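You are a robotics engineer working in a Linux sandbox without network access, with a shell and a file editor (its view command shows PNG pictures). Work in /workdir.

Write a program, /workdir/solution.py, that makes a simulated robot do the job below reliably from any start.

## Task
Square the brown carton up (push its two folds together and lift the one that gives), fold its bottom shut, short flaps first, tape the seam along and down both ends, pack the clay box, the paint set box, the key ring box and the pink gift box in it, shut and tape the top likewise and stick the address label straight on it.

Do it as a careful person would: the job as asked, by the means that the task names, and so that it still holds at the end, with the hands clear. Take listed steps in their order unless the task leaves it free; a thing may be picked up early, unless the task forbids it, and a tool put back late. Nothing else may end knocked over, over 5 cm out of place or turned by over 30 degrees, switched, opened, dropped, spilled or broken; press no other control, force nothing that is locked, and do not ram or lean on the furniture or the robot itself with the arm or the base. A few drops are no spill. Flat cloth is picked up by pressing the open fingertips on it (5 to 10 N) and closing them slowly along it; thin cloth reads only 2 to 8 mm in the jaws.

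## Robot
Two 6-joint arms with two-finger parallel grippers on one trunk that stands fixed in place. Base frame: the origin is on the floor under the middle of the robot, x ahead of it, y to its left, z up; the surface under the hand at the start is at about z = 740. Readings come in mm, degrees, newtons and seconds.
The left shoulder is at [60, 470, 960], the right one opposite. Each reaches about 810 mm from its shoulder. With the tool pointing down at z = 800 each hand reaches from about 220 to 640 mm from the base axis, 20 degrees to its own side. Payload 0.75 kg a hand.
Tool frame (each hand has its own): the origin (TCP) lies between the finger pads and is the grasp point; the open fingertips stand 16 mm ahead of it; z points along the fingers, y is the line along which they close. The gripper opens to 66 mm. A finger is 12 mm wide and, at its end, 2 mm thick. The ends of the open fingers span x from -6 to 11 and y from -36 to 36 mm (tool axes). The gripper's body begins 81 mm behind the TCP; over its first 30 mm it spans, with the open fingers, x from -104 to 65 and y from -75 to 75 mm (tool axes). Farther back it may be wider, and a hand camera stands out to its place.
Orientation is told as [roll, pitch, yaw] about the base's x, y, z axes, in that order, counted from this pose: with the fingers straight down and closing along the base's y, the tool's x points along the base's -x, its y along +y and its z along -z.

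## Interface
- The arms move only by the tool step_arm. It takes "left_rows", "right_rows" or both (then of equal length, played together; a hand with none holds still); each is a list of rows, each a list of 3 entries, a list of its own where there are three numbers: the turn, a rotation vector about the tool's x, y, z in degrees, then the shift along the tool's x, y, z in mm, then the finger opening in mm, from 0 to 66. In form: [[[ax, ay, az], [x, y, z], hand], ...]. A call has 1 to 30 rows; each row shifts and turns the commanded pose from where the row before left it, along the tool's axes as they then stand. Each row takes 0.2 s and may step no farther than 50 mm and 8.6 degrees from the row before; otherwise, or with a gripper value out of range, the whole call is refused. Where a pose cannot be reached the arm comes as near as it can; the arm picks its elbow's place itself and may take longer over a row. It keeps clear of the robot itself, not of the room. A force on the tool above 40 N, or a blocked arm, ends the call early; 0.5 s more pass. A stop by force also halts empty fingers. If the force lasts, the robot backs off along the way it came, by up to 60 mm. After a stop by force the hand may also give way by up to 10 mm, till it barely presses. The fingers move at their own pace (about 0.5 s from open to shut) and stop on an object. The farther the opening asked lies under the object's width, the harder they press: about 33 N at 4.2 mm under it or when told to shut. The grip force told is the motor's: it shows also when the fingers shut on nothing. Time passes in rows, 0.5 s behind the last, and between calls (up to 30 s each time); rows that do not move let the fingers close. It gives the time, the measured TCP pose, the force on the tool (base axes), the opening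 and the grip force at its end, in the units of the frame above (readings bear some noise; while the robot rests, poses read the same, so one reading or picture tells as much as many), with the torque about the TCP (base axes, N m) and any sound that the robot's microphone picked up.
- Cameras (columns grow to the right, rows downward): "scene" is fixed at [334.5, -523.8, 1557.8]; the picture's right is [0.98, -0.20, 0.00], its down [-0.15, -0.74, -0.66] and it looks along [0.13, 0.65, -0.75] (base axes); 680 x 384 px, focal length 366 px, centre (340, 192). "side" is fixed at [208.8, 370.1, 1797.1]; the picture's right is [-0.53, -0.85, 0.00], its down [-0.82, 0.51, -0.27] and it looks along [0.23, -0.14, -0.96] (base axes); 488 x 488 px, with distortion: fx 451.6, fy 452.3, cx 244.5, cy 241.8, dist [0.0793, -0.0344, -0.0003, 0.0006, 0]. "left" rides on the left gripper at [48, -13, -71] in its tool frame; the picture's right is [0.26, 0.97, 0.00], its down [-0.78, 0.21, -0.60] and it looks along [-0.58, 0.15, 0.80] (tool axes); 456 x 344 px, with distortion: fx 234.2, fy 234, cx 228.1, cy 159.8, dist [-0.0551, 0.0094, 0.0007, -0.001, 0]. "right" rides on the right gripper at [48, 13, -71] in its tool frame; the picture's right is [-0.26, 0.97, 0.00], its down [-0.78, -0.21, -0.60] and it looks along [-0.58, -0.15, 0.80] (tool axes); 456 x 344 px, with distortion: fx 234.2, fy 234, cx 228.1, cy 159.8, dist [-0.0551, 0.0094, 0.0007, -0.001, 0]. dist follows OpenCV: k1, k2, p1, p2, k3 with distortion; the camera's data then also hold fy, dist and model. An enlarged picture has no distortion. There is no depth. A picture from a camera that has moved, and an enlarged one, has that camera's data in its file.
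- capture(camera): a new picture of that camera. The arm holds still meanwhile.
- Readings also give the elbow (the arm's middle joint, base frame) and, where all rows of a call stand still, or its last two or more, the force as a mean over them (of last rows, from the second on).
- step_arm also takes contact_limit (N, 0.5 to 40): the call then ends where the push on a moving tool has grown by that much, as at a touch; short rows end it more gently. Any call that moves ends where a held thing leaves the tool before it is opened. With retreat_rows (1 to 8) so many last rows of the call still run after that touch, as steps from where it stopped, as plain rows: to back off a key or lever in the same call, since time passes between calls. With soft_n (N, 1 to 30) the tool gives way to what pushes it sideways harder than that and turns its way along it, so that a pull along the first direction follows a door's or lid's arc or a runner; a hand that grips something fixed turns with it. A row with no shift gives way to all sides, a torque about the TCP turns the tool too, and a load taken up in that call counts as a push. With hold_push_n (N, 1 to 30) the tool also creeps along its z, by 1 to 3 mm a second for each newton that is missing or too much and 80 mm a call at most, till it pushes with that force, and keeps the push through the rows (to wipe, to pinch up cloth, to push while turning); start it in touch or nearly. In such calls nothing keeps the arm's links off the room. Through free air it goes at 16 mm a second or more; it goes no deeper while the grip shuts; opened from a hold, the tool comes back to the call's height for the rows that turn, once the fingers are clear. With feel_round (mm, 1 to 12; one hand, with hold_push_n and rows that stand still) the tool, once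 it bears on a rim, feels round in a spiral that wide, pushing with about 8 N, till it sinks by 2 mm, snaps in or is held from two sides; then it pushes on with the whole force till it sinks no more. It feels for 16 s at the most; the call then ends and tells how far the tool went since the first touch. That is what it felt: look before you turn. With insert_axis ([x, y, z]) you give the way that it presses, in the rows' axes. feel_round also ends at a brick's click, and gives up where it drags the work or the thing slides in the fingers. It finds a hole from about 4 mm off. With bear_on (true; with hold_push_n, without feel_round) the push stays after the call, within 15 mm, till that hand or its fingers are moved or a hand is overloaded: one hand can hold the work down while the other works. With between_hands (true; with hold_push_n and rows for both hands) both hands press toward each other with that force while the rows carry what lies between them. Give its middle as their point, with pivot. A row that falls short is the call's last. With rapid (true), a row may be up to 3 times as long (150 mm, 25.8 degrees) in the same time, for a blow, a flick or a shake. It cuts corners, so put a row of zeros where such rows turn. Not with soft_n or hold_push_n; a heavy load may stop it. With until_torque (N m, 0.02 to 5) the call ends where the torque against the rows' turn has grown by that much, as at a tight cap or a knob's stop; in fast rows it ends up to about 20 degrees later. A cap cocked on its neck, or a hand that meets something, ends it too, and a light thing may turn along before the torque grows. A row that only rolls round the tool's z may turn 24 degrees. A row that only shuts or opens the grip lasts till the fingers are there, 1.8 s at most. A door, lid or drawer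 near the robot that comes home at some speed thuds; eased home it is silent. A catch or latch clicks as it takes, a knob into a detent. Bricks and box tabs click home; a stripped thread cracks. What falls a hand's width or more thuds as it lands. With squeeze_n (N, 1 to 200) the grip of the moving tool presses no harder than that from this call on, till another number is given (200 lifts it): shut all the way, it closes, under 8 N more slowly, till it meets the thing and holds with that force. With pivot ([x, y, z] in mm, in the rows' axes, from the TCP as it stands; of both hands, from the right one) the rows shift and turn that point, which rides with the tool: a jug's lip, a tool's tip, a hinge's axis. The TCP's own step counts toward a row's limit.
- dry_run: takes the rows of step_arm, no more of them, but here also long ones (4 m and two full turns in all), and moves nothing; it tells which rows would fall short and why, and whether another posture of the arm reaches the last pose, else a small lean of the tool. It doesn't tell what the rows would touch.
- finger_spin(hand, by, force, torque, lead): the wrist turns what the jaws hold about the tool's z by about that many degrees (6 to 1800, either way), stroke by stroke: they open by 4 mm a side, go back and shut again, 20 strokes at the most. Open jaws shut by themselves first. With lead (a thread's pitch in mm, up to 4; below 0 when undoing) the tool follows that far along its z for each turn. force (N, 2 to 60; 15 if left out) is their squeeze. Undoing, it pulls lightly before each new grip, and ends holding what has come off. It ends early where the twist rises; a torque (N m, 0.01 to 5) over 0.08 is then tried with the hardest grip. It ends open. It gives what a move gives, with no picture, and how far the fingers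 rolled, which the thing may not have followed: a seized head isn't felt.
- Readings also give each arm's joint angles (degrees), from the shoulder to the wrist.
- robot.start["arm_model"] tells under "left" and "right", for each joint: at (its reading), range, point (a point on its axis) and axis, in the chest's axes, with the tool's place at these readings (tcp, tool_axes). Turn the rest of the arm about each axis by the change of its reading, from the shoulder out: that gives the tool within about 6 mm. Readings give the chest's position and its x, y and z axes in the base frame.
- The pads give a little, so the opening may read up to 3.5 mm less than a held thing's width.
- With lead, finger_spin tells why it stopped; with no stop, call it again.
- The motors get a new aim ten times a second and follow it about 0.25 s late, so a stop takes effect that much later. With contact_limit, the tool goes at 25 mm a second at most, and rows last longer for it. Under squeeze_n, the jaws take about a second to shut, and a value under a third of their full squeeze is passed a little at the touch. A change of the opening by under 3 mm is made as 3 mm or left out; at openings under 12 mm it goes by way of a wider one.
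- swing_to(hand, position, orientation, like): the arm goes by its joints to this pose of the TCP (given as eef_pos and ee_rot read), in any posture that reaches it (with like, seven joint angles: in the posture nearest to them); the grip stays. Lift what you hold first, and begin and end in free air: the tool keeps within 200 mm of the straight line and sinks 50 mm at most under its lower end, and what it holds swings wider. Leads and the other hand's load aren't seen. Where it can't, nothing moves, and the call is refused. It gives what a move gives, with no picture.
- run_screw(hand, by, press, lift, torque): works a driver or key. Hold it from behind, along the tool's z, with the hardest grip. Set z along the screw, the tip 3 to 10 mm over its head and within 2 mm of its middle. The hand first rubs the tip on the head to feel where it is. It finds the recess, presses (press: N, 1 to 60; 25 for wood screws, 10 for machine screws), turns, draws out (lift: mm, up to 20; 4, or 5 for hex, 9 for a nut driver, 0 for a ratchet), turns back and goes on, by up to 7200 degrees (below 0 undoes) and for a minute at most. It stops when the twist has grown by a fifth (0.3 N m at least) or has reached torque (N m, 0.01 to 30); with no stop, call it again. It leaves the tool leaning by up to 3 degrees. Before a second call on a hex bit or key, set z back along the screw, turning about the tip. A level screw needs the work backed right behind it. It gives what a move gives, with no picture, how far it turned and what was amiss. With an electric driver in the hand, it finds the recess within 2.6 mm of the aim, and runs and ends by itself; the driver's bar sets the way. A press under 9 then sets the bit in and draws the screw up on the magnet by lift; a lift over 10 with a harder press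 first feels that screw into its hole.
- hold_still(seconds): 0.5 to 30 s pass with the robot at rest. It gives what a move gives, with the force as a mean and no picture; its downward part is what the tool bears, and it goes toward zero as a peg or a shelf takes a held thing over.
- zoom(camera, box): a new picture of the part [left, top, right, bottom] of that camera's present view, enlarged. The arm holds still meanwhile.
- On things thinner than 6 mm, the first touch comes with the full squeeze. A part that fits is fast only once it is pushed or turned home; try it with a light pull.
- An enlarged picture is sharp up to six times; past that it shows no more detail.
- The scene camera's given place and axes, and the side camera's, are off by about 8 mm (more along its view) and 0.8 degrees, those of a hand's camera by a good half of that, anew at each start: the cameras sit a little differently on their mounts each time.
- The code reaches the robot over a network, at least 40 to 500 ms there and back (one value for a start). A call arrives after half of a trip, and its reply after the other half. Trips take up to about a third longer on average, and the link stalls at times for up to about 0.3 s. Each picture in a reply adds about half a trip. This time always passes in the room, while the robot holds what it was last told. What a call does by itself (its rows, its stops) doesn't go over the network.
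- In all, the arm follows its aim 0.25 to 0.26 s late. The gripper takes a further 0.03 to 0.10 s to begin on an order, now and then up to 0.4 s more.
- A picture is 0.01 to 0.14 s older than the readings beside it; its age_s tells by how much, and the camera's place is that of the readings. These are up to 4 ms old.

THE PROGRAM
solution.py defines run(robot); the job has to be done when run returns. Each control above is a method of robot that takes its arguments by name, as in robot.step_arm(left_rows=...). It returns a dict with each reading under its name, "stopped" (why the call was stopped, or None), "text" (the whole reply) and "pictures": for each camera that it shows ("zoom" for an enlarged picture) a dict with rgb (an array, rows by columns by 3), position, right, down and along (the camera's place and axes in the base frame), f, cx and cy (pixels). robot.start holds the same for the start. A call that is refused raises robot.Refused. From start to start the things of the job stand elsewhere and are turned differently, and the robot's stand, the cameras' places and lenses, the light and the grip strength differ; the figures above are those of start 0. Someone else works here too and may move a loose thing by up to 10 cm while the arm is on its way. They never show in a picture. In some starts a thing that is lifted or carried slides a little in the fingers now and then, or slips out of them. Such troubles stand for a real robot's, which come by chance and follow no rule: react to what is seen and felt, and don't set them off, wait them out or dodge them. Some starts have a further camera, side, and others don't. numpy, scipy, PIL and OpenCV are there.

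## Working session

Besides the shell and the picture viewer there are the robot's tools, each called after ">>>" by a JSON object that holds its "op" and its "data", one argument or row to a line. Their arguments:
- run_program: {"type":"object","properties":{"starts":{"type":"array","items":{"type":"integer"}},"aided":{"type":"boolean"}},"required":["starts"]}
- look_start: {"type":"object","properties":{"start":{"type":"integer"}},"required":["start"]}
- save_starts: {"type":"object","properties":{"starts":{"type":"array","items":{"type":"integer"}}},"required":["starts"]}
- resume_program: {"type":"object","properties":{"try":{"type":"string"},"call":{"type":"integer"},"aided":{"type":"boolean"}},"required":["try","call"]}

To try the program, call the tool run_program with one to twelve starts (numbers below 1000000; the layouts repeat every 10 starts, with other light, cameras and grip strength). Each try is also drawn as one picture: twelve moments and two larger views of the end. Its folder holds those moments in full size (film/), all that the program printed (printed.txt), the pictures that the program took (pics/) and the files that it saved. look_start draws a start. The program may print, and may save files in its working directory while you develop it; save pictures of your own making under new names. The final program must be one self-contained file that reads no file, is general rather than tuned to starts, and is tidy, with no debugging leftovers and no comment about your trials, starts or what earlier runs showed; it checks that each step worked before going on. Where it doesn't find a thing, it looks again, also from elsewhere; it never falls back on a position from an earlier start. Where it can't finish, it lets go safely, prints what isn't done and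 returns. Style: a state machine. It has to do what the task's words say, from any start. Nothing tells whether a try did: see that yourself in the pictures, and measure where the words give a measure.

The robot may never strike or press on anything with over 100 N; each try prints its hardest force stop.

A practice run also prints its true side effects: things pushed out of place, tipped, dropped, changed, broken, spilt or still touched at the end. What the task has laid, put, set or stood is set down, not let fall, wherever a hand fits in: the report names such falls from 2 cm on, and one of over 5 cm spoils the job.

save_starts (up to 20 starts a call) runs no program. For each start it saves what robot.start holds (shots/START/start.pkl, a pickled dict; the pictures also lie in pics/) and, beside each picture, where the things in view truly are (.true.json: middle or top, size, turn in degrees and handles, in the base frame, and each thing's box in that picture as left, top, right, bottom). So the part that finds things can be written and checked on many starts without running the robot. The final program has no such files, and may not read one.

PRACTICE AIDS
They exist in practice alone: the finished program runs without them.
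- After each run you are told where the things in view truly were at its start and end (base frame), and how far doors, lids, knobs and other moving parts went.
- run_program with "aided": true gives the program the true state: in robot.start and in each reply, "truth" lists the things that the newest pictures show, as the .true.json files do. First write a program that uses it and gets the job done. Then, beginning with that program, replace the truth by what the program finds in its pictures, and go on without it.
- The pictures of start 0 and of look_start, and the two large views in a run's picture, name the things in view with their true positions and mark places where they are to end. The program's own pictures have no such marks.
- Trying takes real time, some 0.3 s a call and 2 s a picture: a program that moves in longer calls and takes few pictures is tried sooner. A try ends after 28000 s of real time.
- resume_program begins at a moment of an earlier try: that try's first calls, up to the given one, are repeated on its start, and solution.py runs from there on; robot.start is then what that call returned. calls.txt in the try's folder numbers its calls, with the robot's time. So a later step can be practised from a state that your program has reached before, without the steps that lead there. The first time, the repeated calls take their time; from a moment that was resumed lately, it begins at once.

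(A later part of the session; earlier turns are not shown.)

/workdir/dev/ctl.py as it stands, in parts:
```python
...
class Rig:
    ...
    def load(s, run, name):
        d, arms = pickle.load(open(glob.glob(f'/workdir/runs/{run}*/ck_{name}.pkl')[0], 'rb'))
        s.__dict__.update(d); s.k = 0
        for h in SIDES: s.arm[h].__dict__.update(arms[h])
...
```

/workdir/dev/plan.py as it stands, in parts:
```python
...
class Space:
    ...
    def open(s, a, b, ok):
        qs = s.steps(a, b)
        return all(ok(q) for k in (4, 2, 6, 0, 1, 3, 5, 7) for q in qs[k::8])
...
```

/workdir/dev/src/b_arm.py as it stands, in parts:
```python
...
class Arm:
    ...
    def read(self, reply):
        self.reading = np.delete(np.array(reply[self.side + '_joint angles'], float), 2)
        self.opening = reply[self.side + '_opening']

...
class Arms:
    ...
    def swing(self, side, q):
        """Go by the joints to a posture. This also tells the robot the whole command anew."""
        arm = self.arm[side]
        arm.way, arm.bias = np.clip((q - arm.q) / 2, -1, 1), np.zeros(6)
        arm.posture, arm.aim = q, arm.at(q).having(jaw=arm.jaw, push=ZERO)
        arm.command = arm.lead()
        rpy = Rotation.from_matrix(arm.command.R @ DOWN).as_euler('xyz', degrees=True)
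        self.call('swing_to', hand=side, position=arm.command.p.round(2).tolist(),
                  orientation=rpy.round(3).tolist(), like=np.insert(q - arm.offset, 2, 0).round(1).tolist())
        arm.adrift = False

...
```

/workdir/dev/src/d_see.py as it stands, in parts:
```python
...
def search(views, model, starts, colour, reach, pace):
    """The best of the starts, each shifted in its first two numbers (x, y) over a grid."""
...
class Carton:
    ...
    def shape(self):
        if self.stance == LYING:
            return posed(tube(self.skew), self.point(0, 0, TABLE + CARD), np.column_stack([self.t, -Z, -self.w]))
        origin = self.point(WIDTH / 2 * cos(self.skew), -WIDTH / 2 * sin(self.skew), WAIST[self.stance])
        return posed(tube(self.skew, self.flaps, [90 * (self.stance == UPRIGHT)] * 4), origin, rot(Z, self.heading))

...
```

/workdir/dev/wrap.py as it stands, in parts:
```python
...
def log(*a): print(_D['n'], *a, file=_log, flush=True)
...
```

```bash
cd /workdir; cat dev/src/e_rig.py dev/src/c_plan.py
```

```text
# --------------------------------------------------------------------------------------- the robot as a whole

PARKED = {side: Pose(vec(330, -MIRROR[side] * 440, 1060), DOWN, 66) for side in SIDES}
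GATES = {1: vec(28, 0, 84, 30, 15, -30), -1: vec(28, 0, 104, -20, -15, 20)}
TIP_CORNERS = np.array([(8, 32.4, 16), (8, -32.4, 16)])


def nudged(pose, error):
    """The pose turned and shifted along its own axes by six numbers."""
    return Pose(pose.p + pose.R @ error[3:], pose.R @ from_rotvec(error[:3]))


class Rig(Arms):
    """The arms with their cameras and with what they know to be in the way."""

    def __init__(self, robot):
        super().__init__(robot)
        start = robot.start
        self.fixed = {name: View(name, picture) for name, picture in start['pictures'].items() if name not in SIDES}
        self.camera_error = {name: np.zeros(6) for name in start['pictures']}
        self.mount = {}
        for side in SIDES:
            R = Rotation.from_euler('xyz', start[side + '_ee_rot'], degrees=True).as_matrix() @ DOWN
            camera = View(side, start['pictures'][side]).told
            self.mount[side] = Pose(R.T @ (camera.p - start[side + '_eef_pos']), R.T @ camera.R)
        self.obstacles = {}

    def blocks(self, but=()):
        return ROOM + [block for name, block in self.obstacles.items() if name not in but]

    def space(self, side, jaw):
        return Space(self.arm[side], self.arm[OTHER[side]], self.blocks(), jaw)

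    def go_posture(self, side, q, jaw=None, step=42, turn=7.5):
        """Go through free air to a posture with the wrist bent as it is now."""
        arm = self.arm[side]
        jaw = arm.jaw if jaw is None else jaw
        for tries_left in (2, 1, 0):
            try:
                if arm.adrift:
                    self.swing(side, arm.posture)
                way = self.space(side, max(jaw, arm.jaw)).way(arm.posture, q)
                return self.play({side: joint_path(arm, way, jaw, step, turn)})
            except Stopped:
                if not tries_left or arm.has_dropped:
                    raise
                step, turn = step / 2, turn / 1.5

    def bend_wrist(self, side, bent, **pace):
        """Have the wrist bent down (1) or up (-1). It swings through its stretched posture high over the table."""
        if self.arm[side].posture[4] * bent < 0:
            self.go_posture(side, GATES[-bent], **pace)
            self.swing(side, GATES[bent])

    def go(self, side, pose, bent=1):
        postures = self.arm[side].postures(pose, bent, margin=2)
        if not postures:
            raise Unreachable(f'the {side} hand cannot reach {pose.p.round()}')
        self.bend_wrist(side, bent)
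        self.go_posture(side, postures[0], pose.jaw)

    def camera_pose(self, view):
        """Where the view's camera truly was."""
        pose = view.told
        if view.camera in SIDES:
            arm, mount = self.arm[view.camera], self.mount[view.camera]
            tool = arm.at(view.reading + arm.offset)
            pose = Pose(tool.p + tool.R @ mount.p, tool.R @ mount.R)
        return nudged(pose, self.camera_error[view.camera])

    def prepared(self, view):
        """The view with its camera put right and the robot's own parts blinded out."""
        if view.camera in SIDES:
            arm, mount = self.arm[view.camera], self.mount[view.camera]
            R = view.told.R @ mount.R.T
            view.reading = nearest(inverse(arm.side, Pose(view.told.p - R @ mount.p, R)) or [arm.reading], arm.reading)
        view.pose = self.camera_pose(view)
        for arm in self.arm.values():
            pose = arm.pose
            halo = vec(1, 1, 1) * (2 * CORNERS - 1)[:, None] * (1.5 if arm.side == view.camera else 4)
            for finger in fingers(arm.opening):
                view.cover((finger + halo).reshape(-1, 3) @ pose.R.T + pose.p)
            if arm.side != view.camera:
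                centres, radii, _ = arm_balls(arm.side, arm.q, arm.opening, EMPTY)
                ring = np.array([view.pose.R @ vec(cos(a), sin(a), 0) for a in range(0, 360, 30)])
                for centre, radius in zip(centres[12:], radii[12:]):
                    view.cover(centre + ring * (radius + 3))
        return view

    def picture(self, camera):
        return self.prepared(View(camera, self.call('capture', camera=camera)['pictures'][camera]))

    def close_ups(self, point, size):
        """Enlarged pictures of the fixed cameras round a point, from those that have it in view."""
        views = []
        for name, whole in self.fixed.items():
            pose = self.camera_pose(whole)
            middle, corner = whole.project(point, pose), whole.light.shape[::-1]
            half = whole.focus[0] * size / 2 / norm(point - pose.p)
            if (middle > 0).all() and (middle < corner).all():
                box = np.concatenate([np.maximum(middle - half, 0), np.minimum(middle + half, corner)])
                reply = self.call('zoom', camera=name, box=[int(v) for v in box])
                views.append(self.prepared(View(name, reply['pictures']['zoom'])))
        return views

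    def viewpoint(self, side, point, bearing, slope, spin, distance):
        """The pose whose camera sees the point from this bearing and slope, a little above its picture's middle."""
        gaze = -(rot(Z, bearing) @ vec(cos(slope), 0, sin(slope)))
        camera = axes_zy(gaze, rot(Z, bearing) @ -X + Z * 1e-3) @ rot(Z, spin) @ rot(X, -13)
        R = camera @ self.mount[side].R.T
        return Pose(point - gaze * distance - R @ self.mount[side].p, R, 66)

    def look(self, side, point, bearing, slope, distance):
        """A picture of the point by the hand's camera, from as near the given side as the arm can get; or none."""
        arm, space = self.arm[side], self.space(side, 66)
        for turned in (0, 20, -20, 45, -45):
            poses = [self.viewpoint(side, point, bearing + turned, slope, spin, distance) for spin in range(-180, 180, 15)]
            postures = [q for pose in poses for q in arm.postures(pose, 1, 10)
                        if q[2] > 45 and (space.room(q) > (25, 0)).all()]
            if postures:
                self.bend_wrist(side, 1)
                self.go_posture(side, nearest(postures, arm.postures(PARKED[side], 1)[0]), 66)
                return [self.picture(side)]
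        return []

    def park(self, *sides):
        for side in sides:
            self.go(side, PARKED[side])

    def fingertips(self, side, views):
        """Pixels of the open fingertips' corners. The fingers are what stays dark in all of a hand's pictures."""
        bright = cv2.resize(np.max([view.light for view in views], 0), None, fx=4, fy=4, interpolation=cv2.INTER_CUBIC)
        pixels = []
        for corner in TIP_CORNERS:
            tip, root = views[0].project(np.array([corner, corner * vec(0, 1.4, -1.2)]), self.mount[side])
            window = np.mgrid[-130:130, -130:130].reshape(2, -1).T + (tip * 4).astype(int)
            light = bright[window[:, 1], window[:, 0]]
            dark = (window[light < np.percentile(light, 5) + 28] + .5) / 4
            ahead = dark @ unit(tip - root)
            pixels.append(dark[ahead > ahead.max() - .5].mean(0))
        return np.array(pixels)

    def fit_errors(self, views, carton):
        """Fit the errors of the arms and the cameras, together with the place of the flat carton."""
        own = {side: [view for view in views if view.camera == side] for side in SIDES}
        tips = {side: self.fingertips(side, own[side]) for side in SIDES}

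        def cameras(x):
            self.left.offset, self.left.seat, self.right.offset, self.right.seat, *errors = x[3:].reshape(-1, 6)
            self.camera_error = dict(zip(self.camera_error, errors))
            return [self.camera_pose(view) for view in views]

        def marks():
            misses = [own[side][0].project(TIP_CORNERS, nudged(self.mount[side], self.camera_error[side])) - tips[side]
                      for side in SIDES]
            return np.tile(np.ravel(misses) * .4, 30)

        spread = np.concatenate([(30, 30, 3)] + [(1, 1, 1, 2.5, 2.5, 3), (.4, .4, .01, 5, 4, 3)] * 2 + [
            (.35, .35, .35, 4, 4, 5) if name in SIDES else (.8, .8, .8, 8, 8, 12) for name in self.camera_error])
        result = fit(views, lambda x: lying_carton((*x[:3], 2)), np.append(carton[:3], np.zeros(len(spread) - 3)),
                     spread, kraft, (45, 35, 25, 16, 10, 6, 4, 3), cameras=cameras, marks=marks)
        for arm in self.arm.values():
            arm.adopt()
        return result


# ---------------------------------------------------------------------------------------------------- planning

TABLE = 740.
STAND = Block((0, 0, 435), (400, 1400, 800))
ROOM = [Block((1000, 0, TABLE - 40), (1600, 1600, 80)), STAND,
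        Block((755, 350, 873), (230, 420, 270)), Block((500, 780, 1000), (2000, 260, 2000))]


def lattice(low, high, step=14):
    """Points on the edges of a block."""
    ticks = [np.linspace(a, b, int((b - a) / step) + 2) for a, b in zip(low, high)]
    points = np.stack(np.meshgrid(*ticks), -1).reshape(-1, 3)
    return points[((points == low) | (points == high)).sum(1) >= 2]


FINGER = np.array([(x, y, 16 - length) for length in (0, 8, 16, 26, 36, 48, 61, 74, 88) for k in [min(1, length / 62)]
                   for x in np.linspace(-6 - 20 * k, 6 + 28 * k, 3) for y in (0, 2 + 27 * k)])
PALM = np.vstack([lattice((-30, -76, -100), (22, 76, -72)), lattice((-104, -27, -135), (-30, 27, -88)),
                  lattice((38, -25, -87), (62, 25, -61)), lattice((-35, -35, -225), (38, 35, -100), 22)])


def fingers(jaw):
    return [(FINGER + Y * jaw / 2) * vec(1, sign, 1) for sign in (1, -1)]


def clearance(pose, blocks, behind=0):
    """Least distance of the blocks from the hand, leaving out the first `behind` mm of the fingers."""
    points = np.vstack(fingers(pose.jaw) + [PALM])
    points = points[points[:, 2] <= 16 - behind] @ pose.R.T + pose.p
    return min(block.distance(points).min() for block in blocks)


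def arm_balls(side, q, jaw, held):
    """Centres and radii of balls that wrap an arm and what it holds, and its wrist."""
    _, elbow, wrist, R = chain(side, q)
    hand = [(2 * k, sign * (jaw / 2 + 1 + 4.2 * k), 12 - 19 * k, 7 + 7.5 * k)
            for sign in (-1, 1) for k in (0, .5, 1, 1.7, 2.4, 3.2)]
    hand += [(-4, y, -88, 29) for y in (-56, -28, 0, 28, 56)] + [(0, 0, z, 44) for z in (-125, -165, -205)]
    hand += [(-80, 0, -112, 36), (-48, 0, -108, 33), (50, -10, -74, 22), (50, 10, -74, 22)]
    hand = np.vstack([hand, held])
    links = np.vstack([np.linspace(wrist, elbow, 8)[1:], np.linspace(elbow, SHOULDER[side], 7)[1:-1]])
    centres = np.vstack([(hand[:, :3] + Z * HAND) @ R.T + wrist, links])
    return centres, np.append(hand[:, 3], np.full(len(links), 42.)), wrist


class Space:
    """The joint space of one arm among blocks and the other arm."""

    def __init__(self, arm, other, blocks, jaw):
        self.arm, self.jaw = arm, jaw
        self.other = arm_balls(other.side, other.posture, other.jaw, other.held)
        self.centres, self.turns, self.halves = (np.array([getattr(b, k) for b in blocks])
                                                 for k in ('centre', 'R', 'half'))

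    def room(self, q):
        """The least distance from all things, and the least slack to the limits of the arm."""
        centres, radii, wrist = arm_balls(self.arm.side, q, self.jaw, self.arm.held)
        slack = min(joint_margin(q - self.arm.offset) - 2, q[2] - 20, 170 - q[2], abs(q[4]) - 12,
                    max(wrist[0] - STAND_EDGE - 10, wrist[2] - WRIST_FLOOR - 8) / 2)
        d = np.abs((centres - self.centres[:, None]) @ self.turns) - self.halves[:, None]
        d = norm(np.maximum(d, 0), axis=-1) + np.minimum(d.max(-1), 0)
        apart = norm(centres[:, None] - self.other[0], axis=-1) - self.other[1] - 10
        return vec(min((d - radii).min(), (apart - radii[:, None]).min()), slack)

    def way(self, start, end):
        """Postures from start to end with free straight moves between them, found by two random trees."""
        ends = [(q, self.room(q)) for q in (start, end)]

        def needed(q):
            return np.min([(22, 0)] + [room - (2, .5) + np.abs(q - e).max() * vec(.8, .2) for e, room in ends], 0)

        def free(a, b):
            steps = np.linspace(a, b, 2 + int(np.abs(b - a) @ vec(10, 10, 7, 4, 4, 2) / 22))[1:]
            return all((self.room(q) > needed(q)).all() for k in (4, 2, 6, 0, 1, 3, 5, 7) for q in steps[k::8])

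        def branch(tree, q):
            return min(tree, key=lambda way: np.abs(way[-1] - q).sum())

        if free(start, end):
            return [start, end]
        random, trees = np.random.default_rng(0), [[[start]], [[end]]]
        for i in range(1500):
            q = start + (end - start) * random.random() - vec(0, 12, 6, 0, 0, 0)
            q += random.normal(size=6) * vec(14, 18, 22, 16, 18, 16) * (1 + i / 300)
            mine = branch(trees[i % 2], q)
            q = mine[-1] + (q - mine[-1]) * min(1, (6 + 30 * random.random()) / np.abs(q - mine[-1]).max())
            if not free(mine[-1], q):
                continue
            trees[i % 2].append(mine + [q])
            theirs = branch(trees[1 - i % 2], q)
            if free(q, theirs[-1]):
                way = (mine + [q] + theirs[::-1])[::-1 if i % 2 else 1]
                kept = [0]
                while kept[-1] < len(way) - 1:
                    j = kept[-1]
                    kept.append(next(k for k in range(len(way) - 1, j, -1) if k == j + 1 or free(way[j], way[k])))
                return [way[k] for k in kept]
        raise Unreachable(f'no free way for the {self.arm.side} arm')


def joint_path(arm, way, jaw, step=42, turn=7.5):
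    """Poses, one a row, along straight lines in joint space."""
    path = []
    for a, b in zip(way, way[1:]):
        probes = [arm.at(q) for q in np.linspace(a, b, 9)]
        rows = 8 * max(max(norm(u.p - v.p) / step, norm(rotvec(u.R.T @ v.R)) / turn) for u, v in zip(probes, probes[1:]))
        rows = math.ceil(max(rows, np.abs(b - a).max() / 12, 1))
        path += [arm.at(q).having(jaw=jaw, push=ZERO) for q in np.linspace(a, b, rows + 1)[1:]]
    return path
```

```bash
cd /workdir; grep -H "!! .*left the tool" runs/*/log.txt | cut -c1-260; echo; for f in $(grep -l "left the tool" runs/1*/log.txt); do echo $f; grep -B6 -A6 "!! .*left the tool" $f | grep -E "STATE|note|L1" | cut -c1-160; done | head -120
```

```text
runs/095_start22/log.txt:289 !! step_arm Stopped stopped in row 3 (left hand): the held thing left the tool; the commanded pose is now the measured one [('l', array([452.6, 290.5, 841.6])), ('r', array([ 329.3, -439.5, 1061.3]))]
runs/105_start36/log.txt:446 !! step_arm Stopped stopped in row 1 (left hand): the held thing left the tool; the commanded pose is now the measured one [('l', array([438.8, 364.1, 834.8])), ('r', array([ 328.6, -440.7, 1061.6]))]
runs/105_start42/log.txt:445 !! step_arm Stopped stopped in row 6 (left hand): the held thing left the tool; the commanded pose is now the measured one [('l', array([447.7, 290.4, 831.5])), ('r', array([ 332.4, -442.5, 1061.2]))]
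runs/107_start40/log.txt:203 !! step_arm Stopped stopped in row 30 (right hand): the held thing left the tool; the commanded pose is now the measured one [('l', array([388.8,   4.8, 939.1])), ('r', array([ 478.9, -407.9,  930.6]))]
runs/111_start63/log.txt:359 !! step_arm Stopped stopped in row 6 (left hand): the held thing left the tool; the commanded pose is now the measured one [('l', array([448.8, 397.7, 833.9])), ('r', array([ 326.2, -443.1, 1062.2]))]
runs/111_start63/log.txt:470 !! step_arm Stopped stopped in row 12 (right hand): the held thing left the tool; the commanded pose is now the measured one [('l', array([446.6,  60.6, 861.3])), ('r', array([ 418.4, -416.7,  853.1]))]
runs/111_start69/log.txt:330 !! step_arm Stopped stopped in row 6 (left hand): the held thing left the tool; the commanded pose is now the measured one [('l', array([414.3, 443.6, 824.2])), ('r', array([ 327.8, -438.7, 1059.4]))]
runs/121_start99/log.txt:306 !! step_arm Stopped stopped in row 18 (left hand): the held thing left the tool; the commanded pose is now the measured one [('l', array([400. ,  53.5, 984.5])), ('r', array([ 329. , -438.8, 1061.4]))]

runs/105_start36/log.txt
441   L1756 l e[-0.  -2.1 -0.1] o55.5 F[2 0 4] q[121  23]
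442   L1757 l e[ 0.6 -1.4 -0. ] o55.5 F[0 1 2] q[121  23]
443   L1757 l e[ 0.   0.9 -0.5] o55.5 F[ 1 -1  2] q[121  23]
444   L1758 l e[-1.3  1.2 -0.8] o39.1 F[-3  1  4] q[121  24]
445   L1762 l e[-2.2  2.4 -1.3] o40.3 F[ 0 -1 -7] q[120  34]
445 STATE put_box t 961.3 tries 0
446 STATE recover t 961.3 tries 0
446    note paint set box [438.8 364.1 172.  748.3] [439.0, 364.0, 763.0] 172.0
447   L1877 r e[0. 0. 0.] o65.7 F[0 1 1] q[107  90]
448   L1877 l e[0. 0. 0.] o19.9 F[-1  1  0] q[119  35]
452 STATE take_box t 971.0 tries 0
runs/105_start42/log.txt
438    note clay box [451.6 289.9  -5.  749.5] [449.0, 291.0, 765.0] 175.0
440   L1750 l e[ 1.3  0.  -1.3] o65.9 F[2 0 4] q[109  36]
442   L1756 l e[ 1.5  0.  -1.3] o65.9 F[2 0 4] q[110  30]
443   L1757 l e[ 0.8 -0.3  0.1] o65.9 F[ 9 -5 -5] q[111  30]
444   L1758 l e[-0.5  0.4 -0.7] o49.6 F[ 9 -5 -2] q[111  30]
445   L1762 l e[0. 0. 0.] o0.0 F[ 1 -2  0] q[110  39]
445 STATE recover t 924.8 tries 0
runs/107_start40/log.txt
196 STATE fetch_gun t 442.0 tries 0
198    note tape gun [ 409.5 -422.2    0.4  767.7] [454.0, -405.0, 769.0] 0.0
200   L1598 r e[0.4 1.9 0. ] o50.0 F[1 0 4] q[123  30]
201   L1599 r e[-0.1 -0.1 -0.9] o50.0 F[2 1 1] q[123  30]
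202   L1600 r e[-1.9 -0.4 -1.3] o21.6 F[1 0 3] q[123  30]
203   L1604 r e[0. 0. 0.] o0.0 F[ 3 -1  0] q[91 90]
203 STATE recover t 457.4 tries 0
204   L1904 r e[0. 0. 0.] o20.0 F[ 1 -1  0] q[91 90]
205   L1904 l e[ 0. -0.  1.] o65.9 F[ 1 -1  5] q[86 37]
206   L1904 l e[ 0.9  0.2 -1.2] o65.9 F[ 1  1 -2] q[85 38]
runs/111_start63/log.txt
352    note key ring box [448.8 396.3  15.2 750.1] [453.0, 395.0, 761.0] -165.0
354   L1804 l e[-0.4 -0.1  0.2] o60.1 F[1 1 3] q[118  33]
356   L1810 l e[-1.4  0.6  0.1] o60.1 F[2 0 4] q[119  28]
357   L1811 l e[-0.9 -0.3 -0.6] o60.1 F[-8  1  4] q[118  28]
358   L1812 l e[ 0.3  0.8 -0.1] o42.9 F[-4  1  2] q[118  28]
359   L1816 l e[0. 0. 0.] o0.0 F[1 0 2] q[117  38]
359 STATE recover t 692.0 tries 0
359    note key ring box [448.8 397.7  15.2 750.1] [453.0, 395.0, 761.0] -165.0
360   L1931 r e[0. 0. 0.] o65.9 F[0 0 0] q[107  90]
361   L1931 l e[-0.1 -0.2 -0. ] o19.9 F[0 0 2] q[117  38]
464   L1567 r e[1.9 0.8 1.1] o0.0 F[ 8  7 -4] q[118  30]
464 STATE fetch_gun t 873.1 tries 0
466    note tape gun [ 410.4 -431.1   -3.3  767. ] [466.0, -417.0, 769.0] -4.0
468   L1626 r e[ 0.7  0.2 -0.3] o44.1 F[2 0 3] q[122  30]
469   L1628 r e[ 0.4 -0.9 -1.8] o21.8 F[4 0 8] q[122  30]
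470   L1632 r e[0. 0. 0.] o0.0 F[-4  0 -1] q[101  74]
470 STATE recover t 886.2 tries 0
471   L1931 r e[-0.  -0.3 -0.1] o19.9 F[1 0 0] q[101  74]
472   L1931 l e[0. 0. 0.] o65.1 F[1 0 2] q[94 24]
473   L1931 l e[-2.   0.9 -4.2] o65.5 F[ 0  1 -7] q[94 25]
runs/111_start69/log.txt
323    note paint set box [416.4 444.7  60.  747.9] [415.0, 441.0, 763.0] 60.0
325   L1804 l e[-2.2 -0.2 -3.1] o55.6 F[1 0 4] q[121  38]
327   L1810 l e[-0.8 -0.3 -3.1] o55.6 F[1 1 4] q[122  33]
328   L1811 l e[-0.1  0.1  1. ] o55.6 F[ 6 -3 -6] q[122  33]
329   L1812 l e[-0.8  0.3  1.3] o39.2 F[ 8 -1  0] q[122  33]
330   L1816 l e[0. 0. 0.] o0.0 F[ 4 -1  0] q[121  42]
330 STATE recover t 708.9 tries 0
330    note paint set box [414.3 443.6  60.  747.9] [415.0, 441.0, 763.0] 60.0
331   L1931 r e[0. 0. 0.] o65.8 F[1 0 1] q[109  89]
332   L1931 l e[-0.6  0.3 -0. ] o19.9 F[0 0 1] q[121  42]
runs/121_start99/log.txt
301   L1840 l e[ 0.7 -0.6  1.4] o65.5 F[ 6 -2 -5] q[138  29]
302   L1840 l e[-1.2  0.6 -1.2] o65.5 F[1 0 3] q[138  29]
303   L1840 l e[2.1 0.2 1.2] o65.5 F[ 0  0 -6] q[137  29]
304   L1841 l e[ 4.  -0.1  1.5] o49.6 F[ 5  0 -1] q[137  29]
305   L1845 l e[-0.6 -0.5 -1.5] o49.6 F[ 0  1 -9] q[135  41]
305 STATE put_box t 608.7 tries 0
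306 STATE recover t 608.7 tries 0
306    note clay box [400.   53.5  66.5 748.3] [344.0, 476.0, 765.0] 67.0
307   L1966 r e[-0.   0.  -0.5] o65.6 F[2 1 1] q[108  90]
308   L1966 l e[0. 0. 0.] o20.1 F[1 0 1] q[60 79]
```

View /workdir/runs/121_start99/film.png

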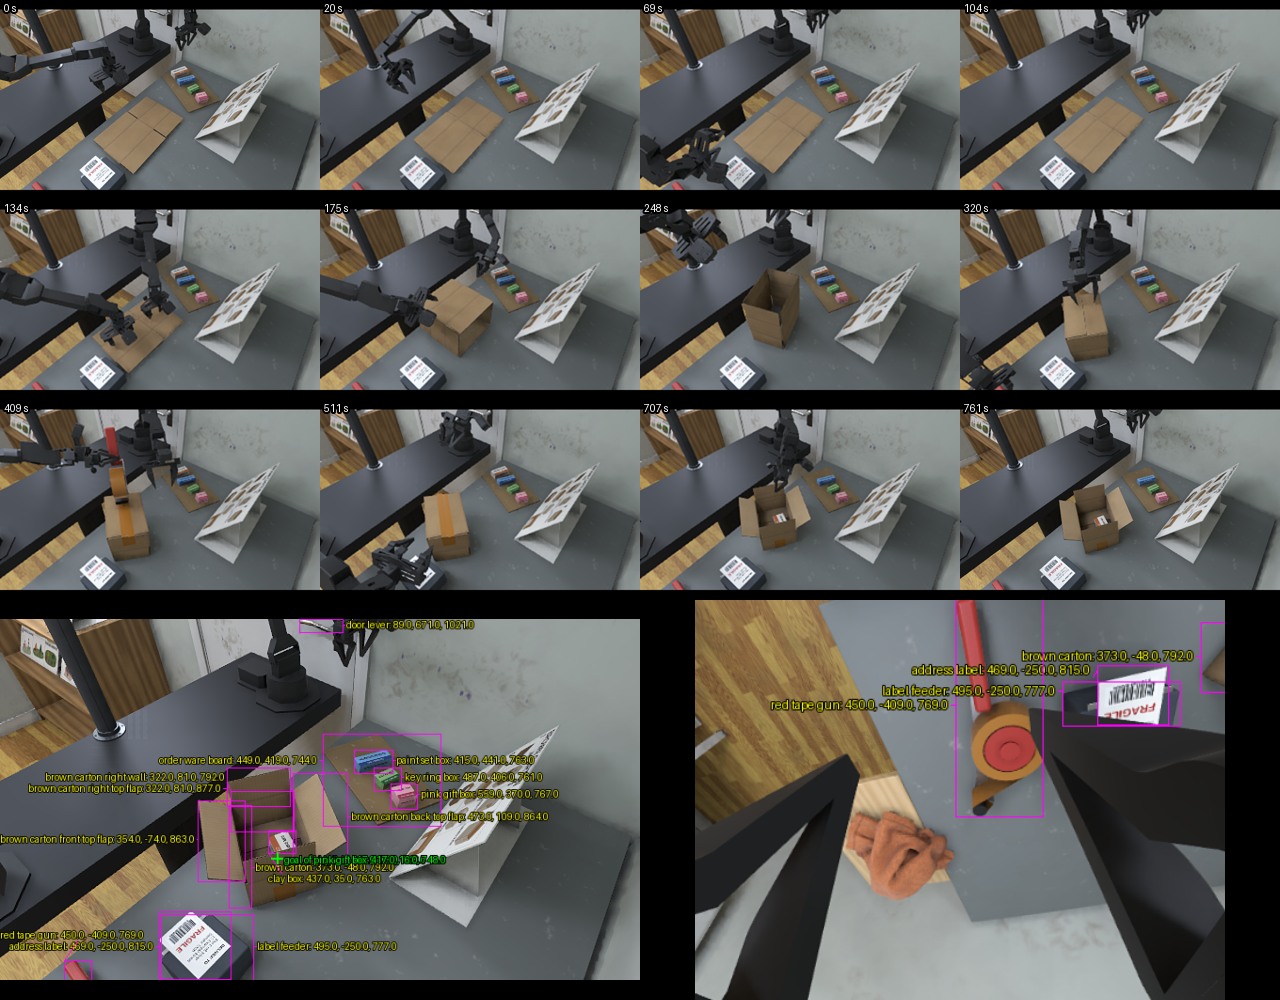

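```bash
cd /workdir; ls runs/121_start90/film runs/121_start90/pics | head -30; ls runs/121_start90/pics | tail -5; cat dev/off.py | head -60; grep -h "END" runs/121_start*/log.txt | cut -c1-420 | awk 'NR%2==1' | head -14
```

```text
runs/121_start90/film:
00_0s.png
01_33s.png
02_80s.png
03_141s.png
04_202s.png
05_291s.png
06_416s.png
07_577s.png
08_753s.png
09_929s.png
10_1088s.png
11_1160s.png

runs/121_start90/pics:
000_left.json
000_left.png
000_right.json
000_right.png
000_scene.json
000_scene.png
000_side.json
000_side.png
006_scene.json
006_scene.png
007_side.json
007_side.png
008_zoom.json
008_zoom.png
009_zoom.json
612_side.png
613_zoom.json
613_zoom.png
614_zoom.json
614_zoom.png
"""offline helpers: load a run's recorded views"""
import glob,pickle,time,sys,itertools,os,json
exec(''.join(open(f).read() for f in sorted(glob.glob('/workdir/dev/src/[a-y]_*.py'))))
np.set_printoptions(precision=2,suppress=True,linewidth=200)
def records(d):
    out=[]
    with open(d+'/views.pkl','rb') as f:
        while True:
            try: r=pickle.load(f)
            except EOFError: break
            out.append(r)
    return out
def rundir(run,st): return glob.glob(f'/workdir/runs/{run:03d}_start{st}')[0]
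def rig_of(d):
    class Rb: start=pickle.load(open(d+'/start.pkl','rb'))
    return Rig(Rb)
def view_of(g,r):
    p=dict(r['pic']); p['rgb']=cv2.imdecode(p['rgb'],1)
    for a in g.arm.values(): a.read(r['reply'])
    v=g.prepared(View(r['camera'],p)); v.rgb=p['rgb']; v.n=r['n']; v.truth={t['name']:t for t in r['truth']}; return v
def draw(v,shapes=(),pts=(),blind=True,scale=1,step=4):
    im=np.dstack([v.light*3*c for c in (v.blue,v.green,v.red)]).clip(0,255).astype(np.uint8)
    if blind: im[v.blind>0,0]=160
    im=cv2.resize(im,None,fx=scale,fy=scale,interpolation=cv2.INTER_CUBIC)
    cols=[(0,255,0),(255,0,255),(0,255,255),(255,255,0),(0,0,255)]
    for i,sh in enumerate(shapes):
        w,wh,o=outline(sh,v.pose.p,step)
        for u in v.project(points_of(sh,w,wh))*scale:
            if np.abs(u).max()<1e4: cv2.circle(im,(int(u[0]),int(u[1])),0 if scale<1.5 else 1,cols[i%5],-1)
    for p in pts:
        u=v.project(np.asarray(p,float))*scale; cv2.drawMarker(im,(int(u[0]),int(u[1])),(0,0,255),0,8,1)
    cv2.putText(im,f'{getattr(v,"n","")} {v.camera}',(3,12),0,.45,(0,255,255),1)
    return im
def mosaic(ims,cols,w=456,path='/workdir/pics/m.png'):
    ims=[cv2.resize(im,(w,int(im.shape[0]*w/im.shape[1])),interpolation=cv2.INTER_AREA) for im in ims]; rows=[]
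    for i in range(0,len(ims),cols):
        r=ims[i:i+cols]; h=max(x.shape[0] for x in r)
        rows.append(np.hstack([np.pad(x,((0,h-x.shape[0]),(0,0),(0,0))) for x in r]+[np.zeros((h,w,3),np.uint8)]*(cols-len(r))))
    cv2.imwrite(path,np.vstack(rows))
STARTS=list(range(10))+[15,18]
def calibrated(st,run=89):
    d=rundir(run,st); g=rig_of(d); R=records(d); fn=f'/tmp/cal_{run}_{st}.pkl'
    if not os.path.exists(fn):
        V=[view_of(g,r) for r in R if r['state']=='cal']
        T={t['name']:t for r in R for t in r['truth']}['brown carton']
        x0=vec(*T['centre'][:2],T['yaw']+180,2); f=g.fit_errors(V,x0+vec(12,-15,1,0)); print(st,f.x[:3]-x0[:3],round(f.share,2),f.count,g.left.seat,g.right.seat)
        pickle.dump((g.camera_error,{h:(g.arm[h].offset,g.arm[h].seat) for h in SIDES},f.x[:3]),open(fn,'wb'))
    g.camera_error,off,g.x=pickle.load(open(fn,'rb'))
    for h in SIDES: g.arm[h].offset,g.arm[h].seat=off[h]
    g.T={t['name']:t for r in R for t in r['truth']}
    return g,R
def truth_block(t): 
    s=vec(*t['size']); return posed([solid(-s/2,s/2)],vec(*t['centre']),rot(Z,t['yaw']))
BOXN=['clay box','paint set box','key ring box','pink gift box']
def plain(r):
    p=dict(r['pic']); p['rgb']=cv2.imdecode(p['rgb'],1); v=View(r['camera'],p); v.pose=Pose(*r['pose']); v.blind=cv2.imdecode(r['blind'],0); v.n=r['n']; v.rgb=p['rgb']; v.truth={t['name']:t for t in r['truth']}; v.tool={h:Pose(*x) for h,x in r['tool'].items()}; v.reply=r['reply']; v.state=r['state']; return v
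def true_grasp(v):
    t=v.truth['red tape gun']; hand=v.tool[RIGHT]; u=hand.R.T@(vec(*t['centre'])-vec(*t['handles'][0]))
    sl=math.degrees(math.atan2(u[0],u[2])); give=math.degrees(math.atan2(-u[1],math.hypot(u[0],u[2])))-10.25
    G=Grasp(sl,0,0,give).gun.R; nip=G.T@(NIP-(hand.R.T@(vec(*t['centre'])-hand.p)-G@vec(48.5,17,0)))
586 END C[366.0, -61.0, 792.0] y141.0 t90 clay box[431.0, 26.0, 763.0] y-38.0 t0 paint set[393.0, -27.0, 761.0] y-39.0 t0 key ring [395.0, -20.0, 787.0] y-39.0 t0 pink gift[431.0, 23.0, 797.0] y-39.0 t0 address l[401.0, -16.0, 845.0] y-128.0 t0 ftf=90 Btf=90 ltf=99 rtf=101 lw=87 Bw=92 rw=87 fbf=90 lbf=89
598 END C[367.0, -94.0, 792.0] y140.0 t90 clay box[437.0, -11.0, 763.0] y141.0 t0 paint set[390.0, -56.0, 761.0] y141.0 t0 key ring [399.0, -52.0, 787.0] y140.0 t0 address l[407.0, -48.0, 845.0] y-129.0 t0 ftf=90 Btf=90 ltf=101 rtf=105 lw=87 Bw=92 fbf=90 lbf=89 rw=87 Bbf=90
555 END C[370.0, -94.0, 792.0] y139.0 t90 clay box[438.0, -7.0, 763.0] y-40.0 t0 paint set[398.0, -56.0, 761.0] y-41.0 t0 key ring [397.0, -50.0, 787.0] y-41.0 t0 pink gift[437.0, -10.0, 797.0] y-41.0 t0 address l[411.0, -48.0, 845.0] y-130.0 t1 ftf=90 Btf=90 ltf=102 rtf=104 lw=87 Bw=92 rw=87 fbf=90 lbf=89
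550 END C[373.0, -90.0, 792.0] y140.0 t90 clay box[440.0, -7.0, 763.0] y-41.0 t0 paint set[402.0, -58.0, 761.0] y-41.0 t0 key ring [407.0, -51.0, 787.0] y-41.0 t0 pink gift[442.0, -11.0, 797.0] y-42.0 t0 address l[409.0, -45.0, 845.0] y-130.0 t1 ftf=90 Btf=90 ltf=101 rtf=101 lw=87 Bw=92 rw=87 fbf=90 lbf=89
541 END C[370.0, -94.0, 792.0] y140.0 t90 clay box[440.0, -11.0, 763.0] y141.0 t0 paint set[400.0, -59.0, 761.0] y141.0 t0 key ring [402.0, -53.0, 787.0] y140.0 t0 pink gift[438.0, -12.0, 797.0] y142.0 t0 address l[410.0, -50.0, 845.0] y-129.0 t1 ftf=90 Btf=90 ltf=101 rtf=103 lw=88 Bw=91 rw=88 fbf=90 lbf=89
568 END C[379.0, -106.0, 792.0] y140.0 t90 clay box[449.0, -22.0, 763.0] y140.0 t0 paint set[407.0, -74.0, 761.0] y139.0 t0 key ring [414.0, -68.0, 787.0] y140.0 t0 pink gift[447.0, -25.0, 797.0] y139.0 t0 address l[418.0, -65.0, 845.0] y-130.0 t1 ftf=90 Btf=90 ltf=101 rtf=102 lw=87 Bw=92 fbf=90 rw=87 lbf=89
569 END C[374.0, -96.0, 792.0] y140.0 t90 clay box[449.0, -18.0, 763.0] y141.0 t0 paint set[407.0, -65.0, 761.0] y141.0 t0 key ring [408.0, -57.0, 787.0] y140.0 t0 pink gift[441.0, -15.0, 797.0] y50.0 t0 address l[411.0, -51.0, 845.0] y-130.0 t0 ftf=90 Btf=90 ltf=101 rtf=101 lw=87 Bw=92 rw=87 fbf=90 lbf=89
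566 END C[368.0, -61.0, 792.0] y141.0 t90 clay box[439.0, 28.0, 763.0] y-39.0 t0 paint set[396.0, -25.0, 761.0] y-38.0 t0 key ring [397.0, -21.0, 787.0] y-38.0 t0 pink gift[435.0, 25.0, 797.0] y-37.0 t0 address l[404.0, -15.0, 845.0] y-128.0 t0 ftf=90 Btf=90 ltf=99 rtf=99 lw=87 Bw=92 fbf=90 rw=87 lbf=89
574 END C[373.0, -93.0, 792.0] y140.0 t90 clay box[448.0, -10.0, 763.0] y140.0 t0 paint set[403.0, -60.0, 761.0] y141.0 t0 key ring [405.0, -54.0, 787.0] y139.0 t0 pink gift[442.0, -13.0, 797.0] y139.0 t0 address l[411.0, -48.0, 845.0] y-130.0 t2 ftf=90 Btf=90 ltf=101 rtf=102 lw=87 Bw=92 fbf=90 rw=87 lbf=89
595 END C[372.0, -94.0, 792.0] y140.0 t90 clay box[441.0, -10.0, 763.0] y-40.0 t0 paint set[396.0, -60.0, 761.0] y-39.0 t0 key ring [403.0, -54.0, 787.0] y-41.0 t0 pink gift[435.0, -11.0, 797.0] y51.0 t0 address l[410.0, -50.0, 845.0] y-130.0 t0 ftf=90 Btf=90 ltf=101 rtf=104 lw=87 Bw=92 rw=87 fbf=90 lbf=89
581 END C[366.0, -93.0, 792.0] y140.0 t90 clay box[438.0, -13.0, 763.0] y140.0 t0 paint set[397.0, -62.0, 761.0] y139.0 t0 pink gift[437.0, -14.0, 797.0] y140.0 t0 address l[406.0, -48.0, 845.0] y-128.0 t0 ftf=90 Btf=90 ltf=100 rtf=100 lw=87 Bw=92 rw=87 fbf=90 lbf=89 Bbf=90
410 END C[373.0, -48.0, 792.0] y145.0 t90 clay box[437.0, 35.0, 763.0] y-25.0 t0 paint set[415.0, 441.0, 763.0] y60.0 t0 key ring [487.0, 406.0, 761.0] y70.0 t0 pink gift[559.0, 370.0, 767.0] y57.0 t0 address l[469.0, -250.0, 815.0] y-90.0 t0 red tape [450.0, -409.0, 769.0] y-3.0 t0 label fee[495.0, -250.0, 777.0] y-90.0 t0 Btf=-56 ftf=-59 rw=87
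```

```bash
cd /workdir; cat > /tmp/ends.py <<'EOF'
import sys,glob,cv2,numpy as np,json
run=sys.argv[1]
ims=[]
for d in sorted(glob.glob(f'/workdir/runs/{run}_start*'),key=lambda s:int(s.split('start')[1])):
    z=sorted(glob.glob(d+'/pics/*_zoom.png'),key=lambda f:int(f.split('/')[-1].split('_')[0]))
    # last zoom of scene camera
    for f in z[::-1]:
        j=json.load(open(f[:-3]+'json'))
        if j['position'][1]<-200: break
    im=cv2.imread(f); im=cv2.resize(im,(380,int(380*im.shape[0]/im.shape[1])),interpolation=cv2.INTER_AREA)
    im=np.pad(im,((0,max(0,380-im.shape[0])),(0,0),(0,0)))[:380]
    cv2.putText(im,d.split('start')[1],(5,20),0,.7,(0,255,255),2); ims.append(im)
while len(ims)%4: ims.append(np.zeros_like(ims[0]))
cv2.imwrite('/workdir/pics/m.png',np.vstack([np.hstack(ims[i:i+4]) for i in range(0,len(ims),4)]))
EOF
cat runs/121_start90/pics/613_zoom.json | head -c 500; python3 /tmp/ends.py 121
```

```text
{"position": [161.5, -952.1, 2165.3], "right": [0.9808, -0.1948, 0.0], "down": [-0.1485, -0.7476, -0.6473], "along": [0.1261, 0.6349, -0.7622], "f": 1213.0, "cx": 292.9, "cy": 78.2, "age_s": 0.111}
```

View /workdir/pics/m.png

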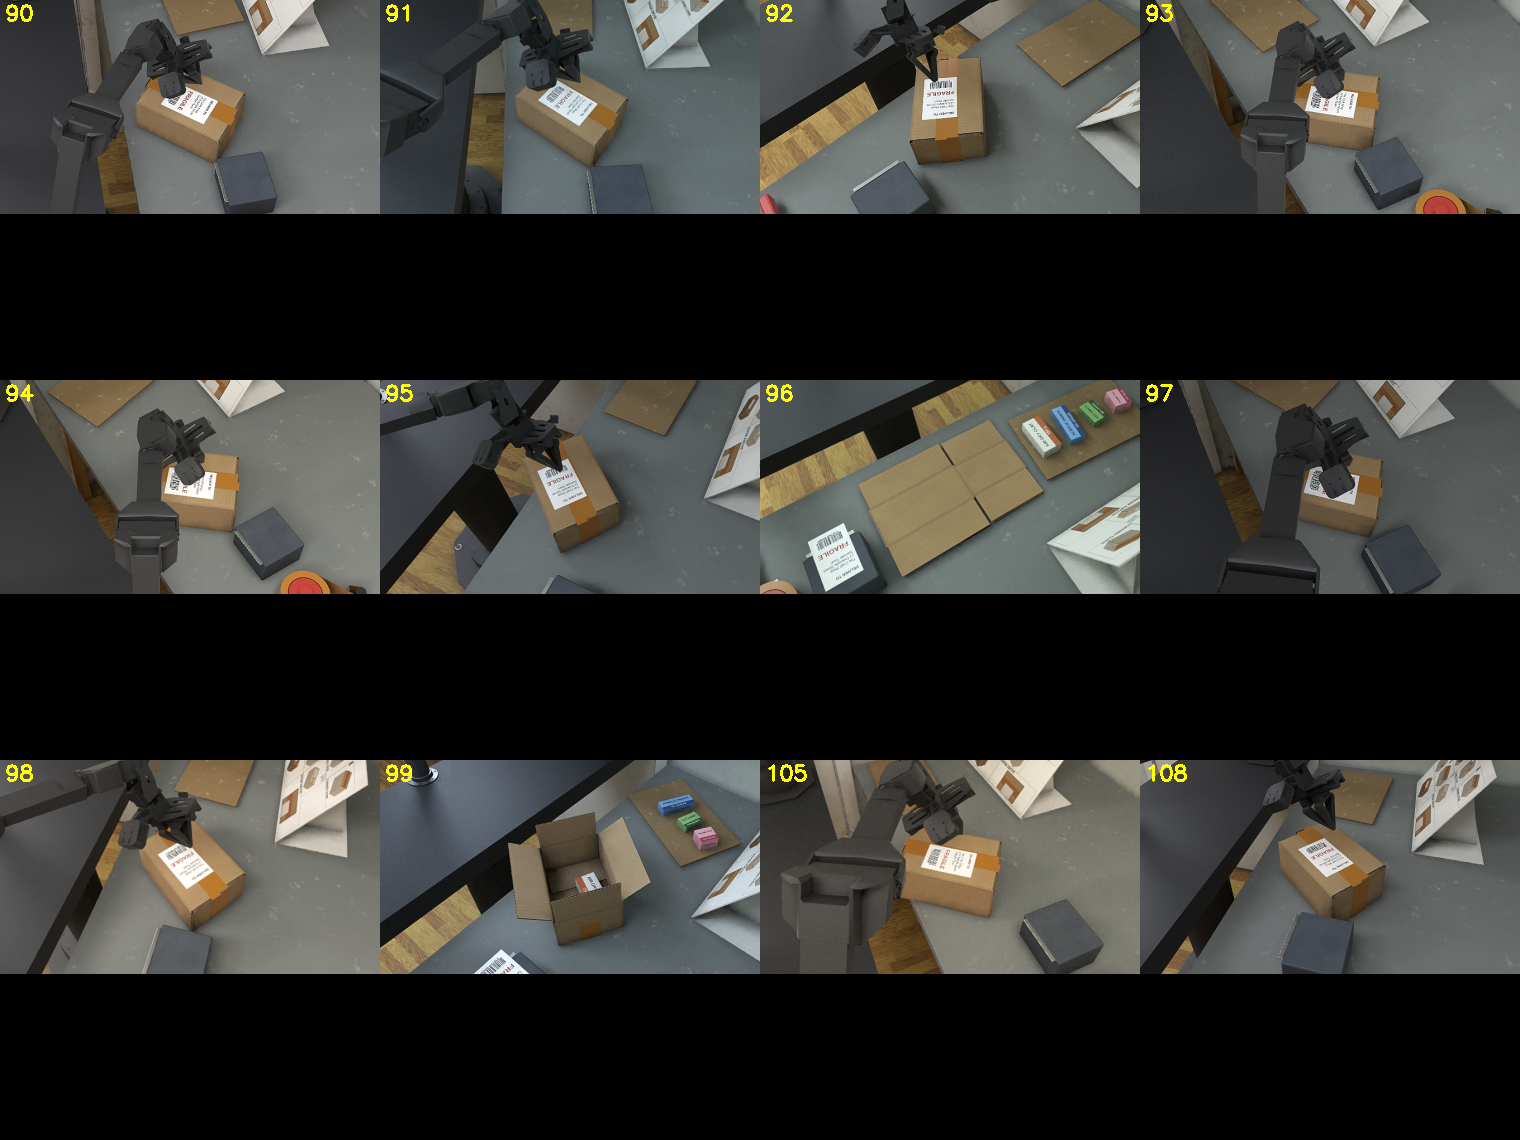

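```bash
cd /workdir; cat > /tmp/puts.py <<'EOF'
import glob,re
for d in sorted(glob.glob('/workdir/runs/1[12]*_start*')):
    try: L=open(d+'/log.txt').read().split('\n')
    except: continue
    out=[];i=0
    while i<len(L):
        if 'STATE put_box' in L[i]:
            j=i+1; ls=[]
            while j<len(L) and 'STATE' not in L[j]:
                m=re.search(r'L\d+ l e\[([^\]]*)\] o([\d.]+) F\[([^\]]*)\]',L[j])
                if m: ls.append((m.group(1).split(),m.group(2),m.group(3).split()))
                j+=1
            if len(ls)>2: out.append('%5.1f/%3s o%s'%(float(ls[1][0][2])-float(ls[0][0][2]),ls[1][2][2],ls[1][1]))
            i=j
        else: i+=1
    if out: print(d[14:],' | '.join(out))
EOF
python3 /tmp/puts.py; grep -h "grip" runs/121_start99/log.txt | head -2 | cut -c1-200
```

```text
111_start60   4.9/  7 o49.7 |  -1.9/  4 o39.3 |   0.2/  5 o43.0 |   0.7/  3 o46.3
111_start61   1.7/  3 o49.7 |  -0.9/  3 o39.2 |   0.4/  5 o43.0 |   0.2/  5 o46.2
111_start62   2.7/  4 o49.5 |  -1.1/  3 o39.3 |   2.1/  6 o42.9 |  -0.8/  4 o46.2
111_start63   5.8/  8 o49.5 |   1.5/  3 o39.4 |   2.6/  4 o42.9 |  -0.8/  4 o46.4
111_start64   1.6/  5 o49.6 |  -1.2/  3 o39.1 |   2.4/  5 o42.8 |  -0.4/  3 o49.9
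111_start65   2.8/  5 o49.5 |  -1.2/  3 o39.1 |   0.6/  6 o42.8 |   0.0/  4 o46.0
111_start66  -0.7/  2 o49.5 |   0.0/  3 o39.1 |   1.7/  5 o42.8 |  -0.2/  4 o46.2
111_start67   1.7/  2 o49.5 |  -0.1/  4 o39.2 |   1.9/  5 o42.9 |   0.1/  4 o50.2
111_start69   8.5/ 10 o49.7 |   6.4/  6 o39.2 |   3.4/  5 o43.0 |  -0.6/  3 o50.0
116_start80   4.4/  6 o49.6 |   0.2/  4 o39.2 |   3.4/  6 o42.9 |  -0.9/  3 o45.9
116_start81   6.8/  9 o49.5 |   3.9/  7 o39.0 |  -0.1/  5 o42.9 |   0.2/  3 o45.9
116_start82   1.2/  3 o49.5 |  -0.1/  3 o39.2 |   0.6/  3 o42.9 |   0.2/  4 o46.2
116_start83  11.6/ 12 o49.8 |   3.7/  6 o39.1 |   2.8/  6 o42.9 |   0.0/  5 o46.0
116_start84   4.5/  7 o49.8 |  -0.8/  4 o39.2 |   1.0/  7 o43.0 |  -1.2/  4 o50.5
116_start85   4.0/  8 o49.6 |   0.0/  6 o39.1 |   2.5/  5 o42.8 |   0.3/  3 o46.2
116_start87   4.3/  5 o49.6 |   0.9/  3 o39.1 |   4.6/  5 o42.8 |   0.0/  3 o50.0
116_start88  -0.3/  2 o49.7 |   2.1/  2 o39.1 |   5.1/  8 o43.0 |   0.1/  4 o46.0
116_start89   1.7/  2 o49.6 |   0.7/  2 o39.2 |   3.4/  5 o42.9 |   2.1/  3 o50.0
121_start105   5.6/  5 o49.7 |  -0.5/  3 o39.2 |   1.0/  3 o42.8 |  -0.9/  3 o46.1
121_start108   0.8/  2 o49.7 |  -1.3/  3 o39.4 |  -0.1/  5 o43.0 |   0.5/  3 o46.3
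121_start90   5.4/  6 o49.6 |   2.8/  5 o39.1 |   1.6/  3 o42.9 |  -0.2/  4 o46.2
121_start91   0.5/  2 o49.6 |  -1.6/  3 o39.1 |   0.6/  3 o42.9 |  -0.1/  4 o46.2
121_start92   0.4/  2 o49.3 |   0.5/  3 o39.2 |  -1.2/  3 o43.0 |  -0.9/  3 o45.8
121_start93  -1.1/  2 o49.6 |   0.0/  3 o39.1 |  -0.3/  5 o43.1 |  -1.9/  4 o46.2
121_start94   1.7/  2 o49.5 |   1.0/  4 o39.4 |  -1.0/  4 o42.9 |   0.3/  5 o50.3
121_start95   5.6/  6 o49.7 |   0.0/  4 o39.1 |   1.4/  4 o43.0 |   2.3/  3 o46.0
121_start96   5.2/  4 o49.7 |  -1.7/  3 o39.2 |   1.7/  3 o42.8 |   1.5/  4 o46.4
121_start97   4.3/  6 o49.8 |  -0.3/  3 o39.2 |   1.8/  4 o43.0 |  -0.1/  3 o50.2
121_start98  -1.3/  2 o49.6 |  -0.4/  3 o39.2 |  -1.0/  4 o42.9 |   0.8/  3 o46.1
168    grasp [83.  -6.3 -9.7  0. ] true [ 83.4  -3.9 -10.8  -0.2   3.6] o 21.8 grip 32.2
193    grasp [83.5 -6.3 -9.7  0. ] true [ 83.3  -1.7 -12.7   0.6   2.6] o 21.8 grip 32.2
```

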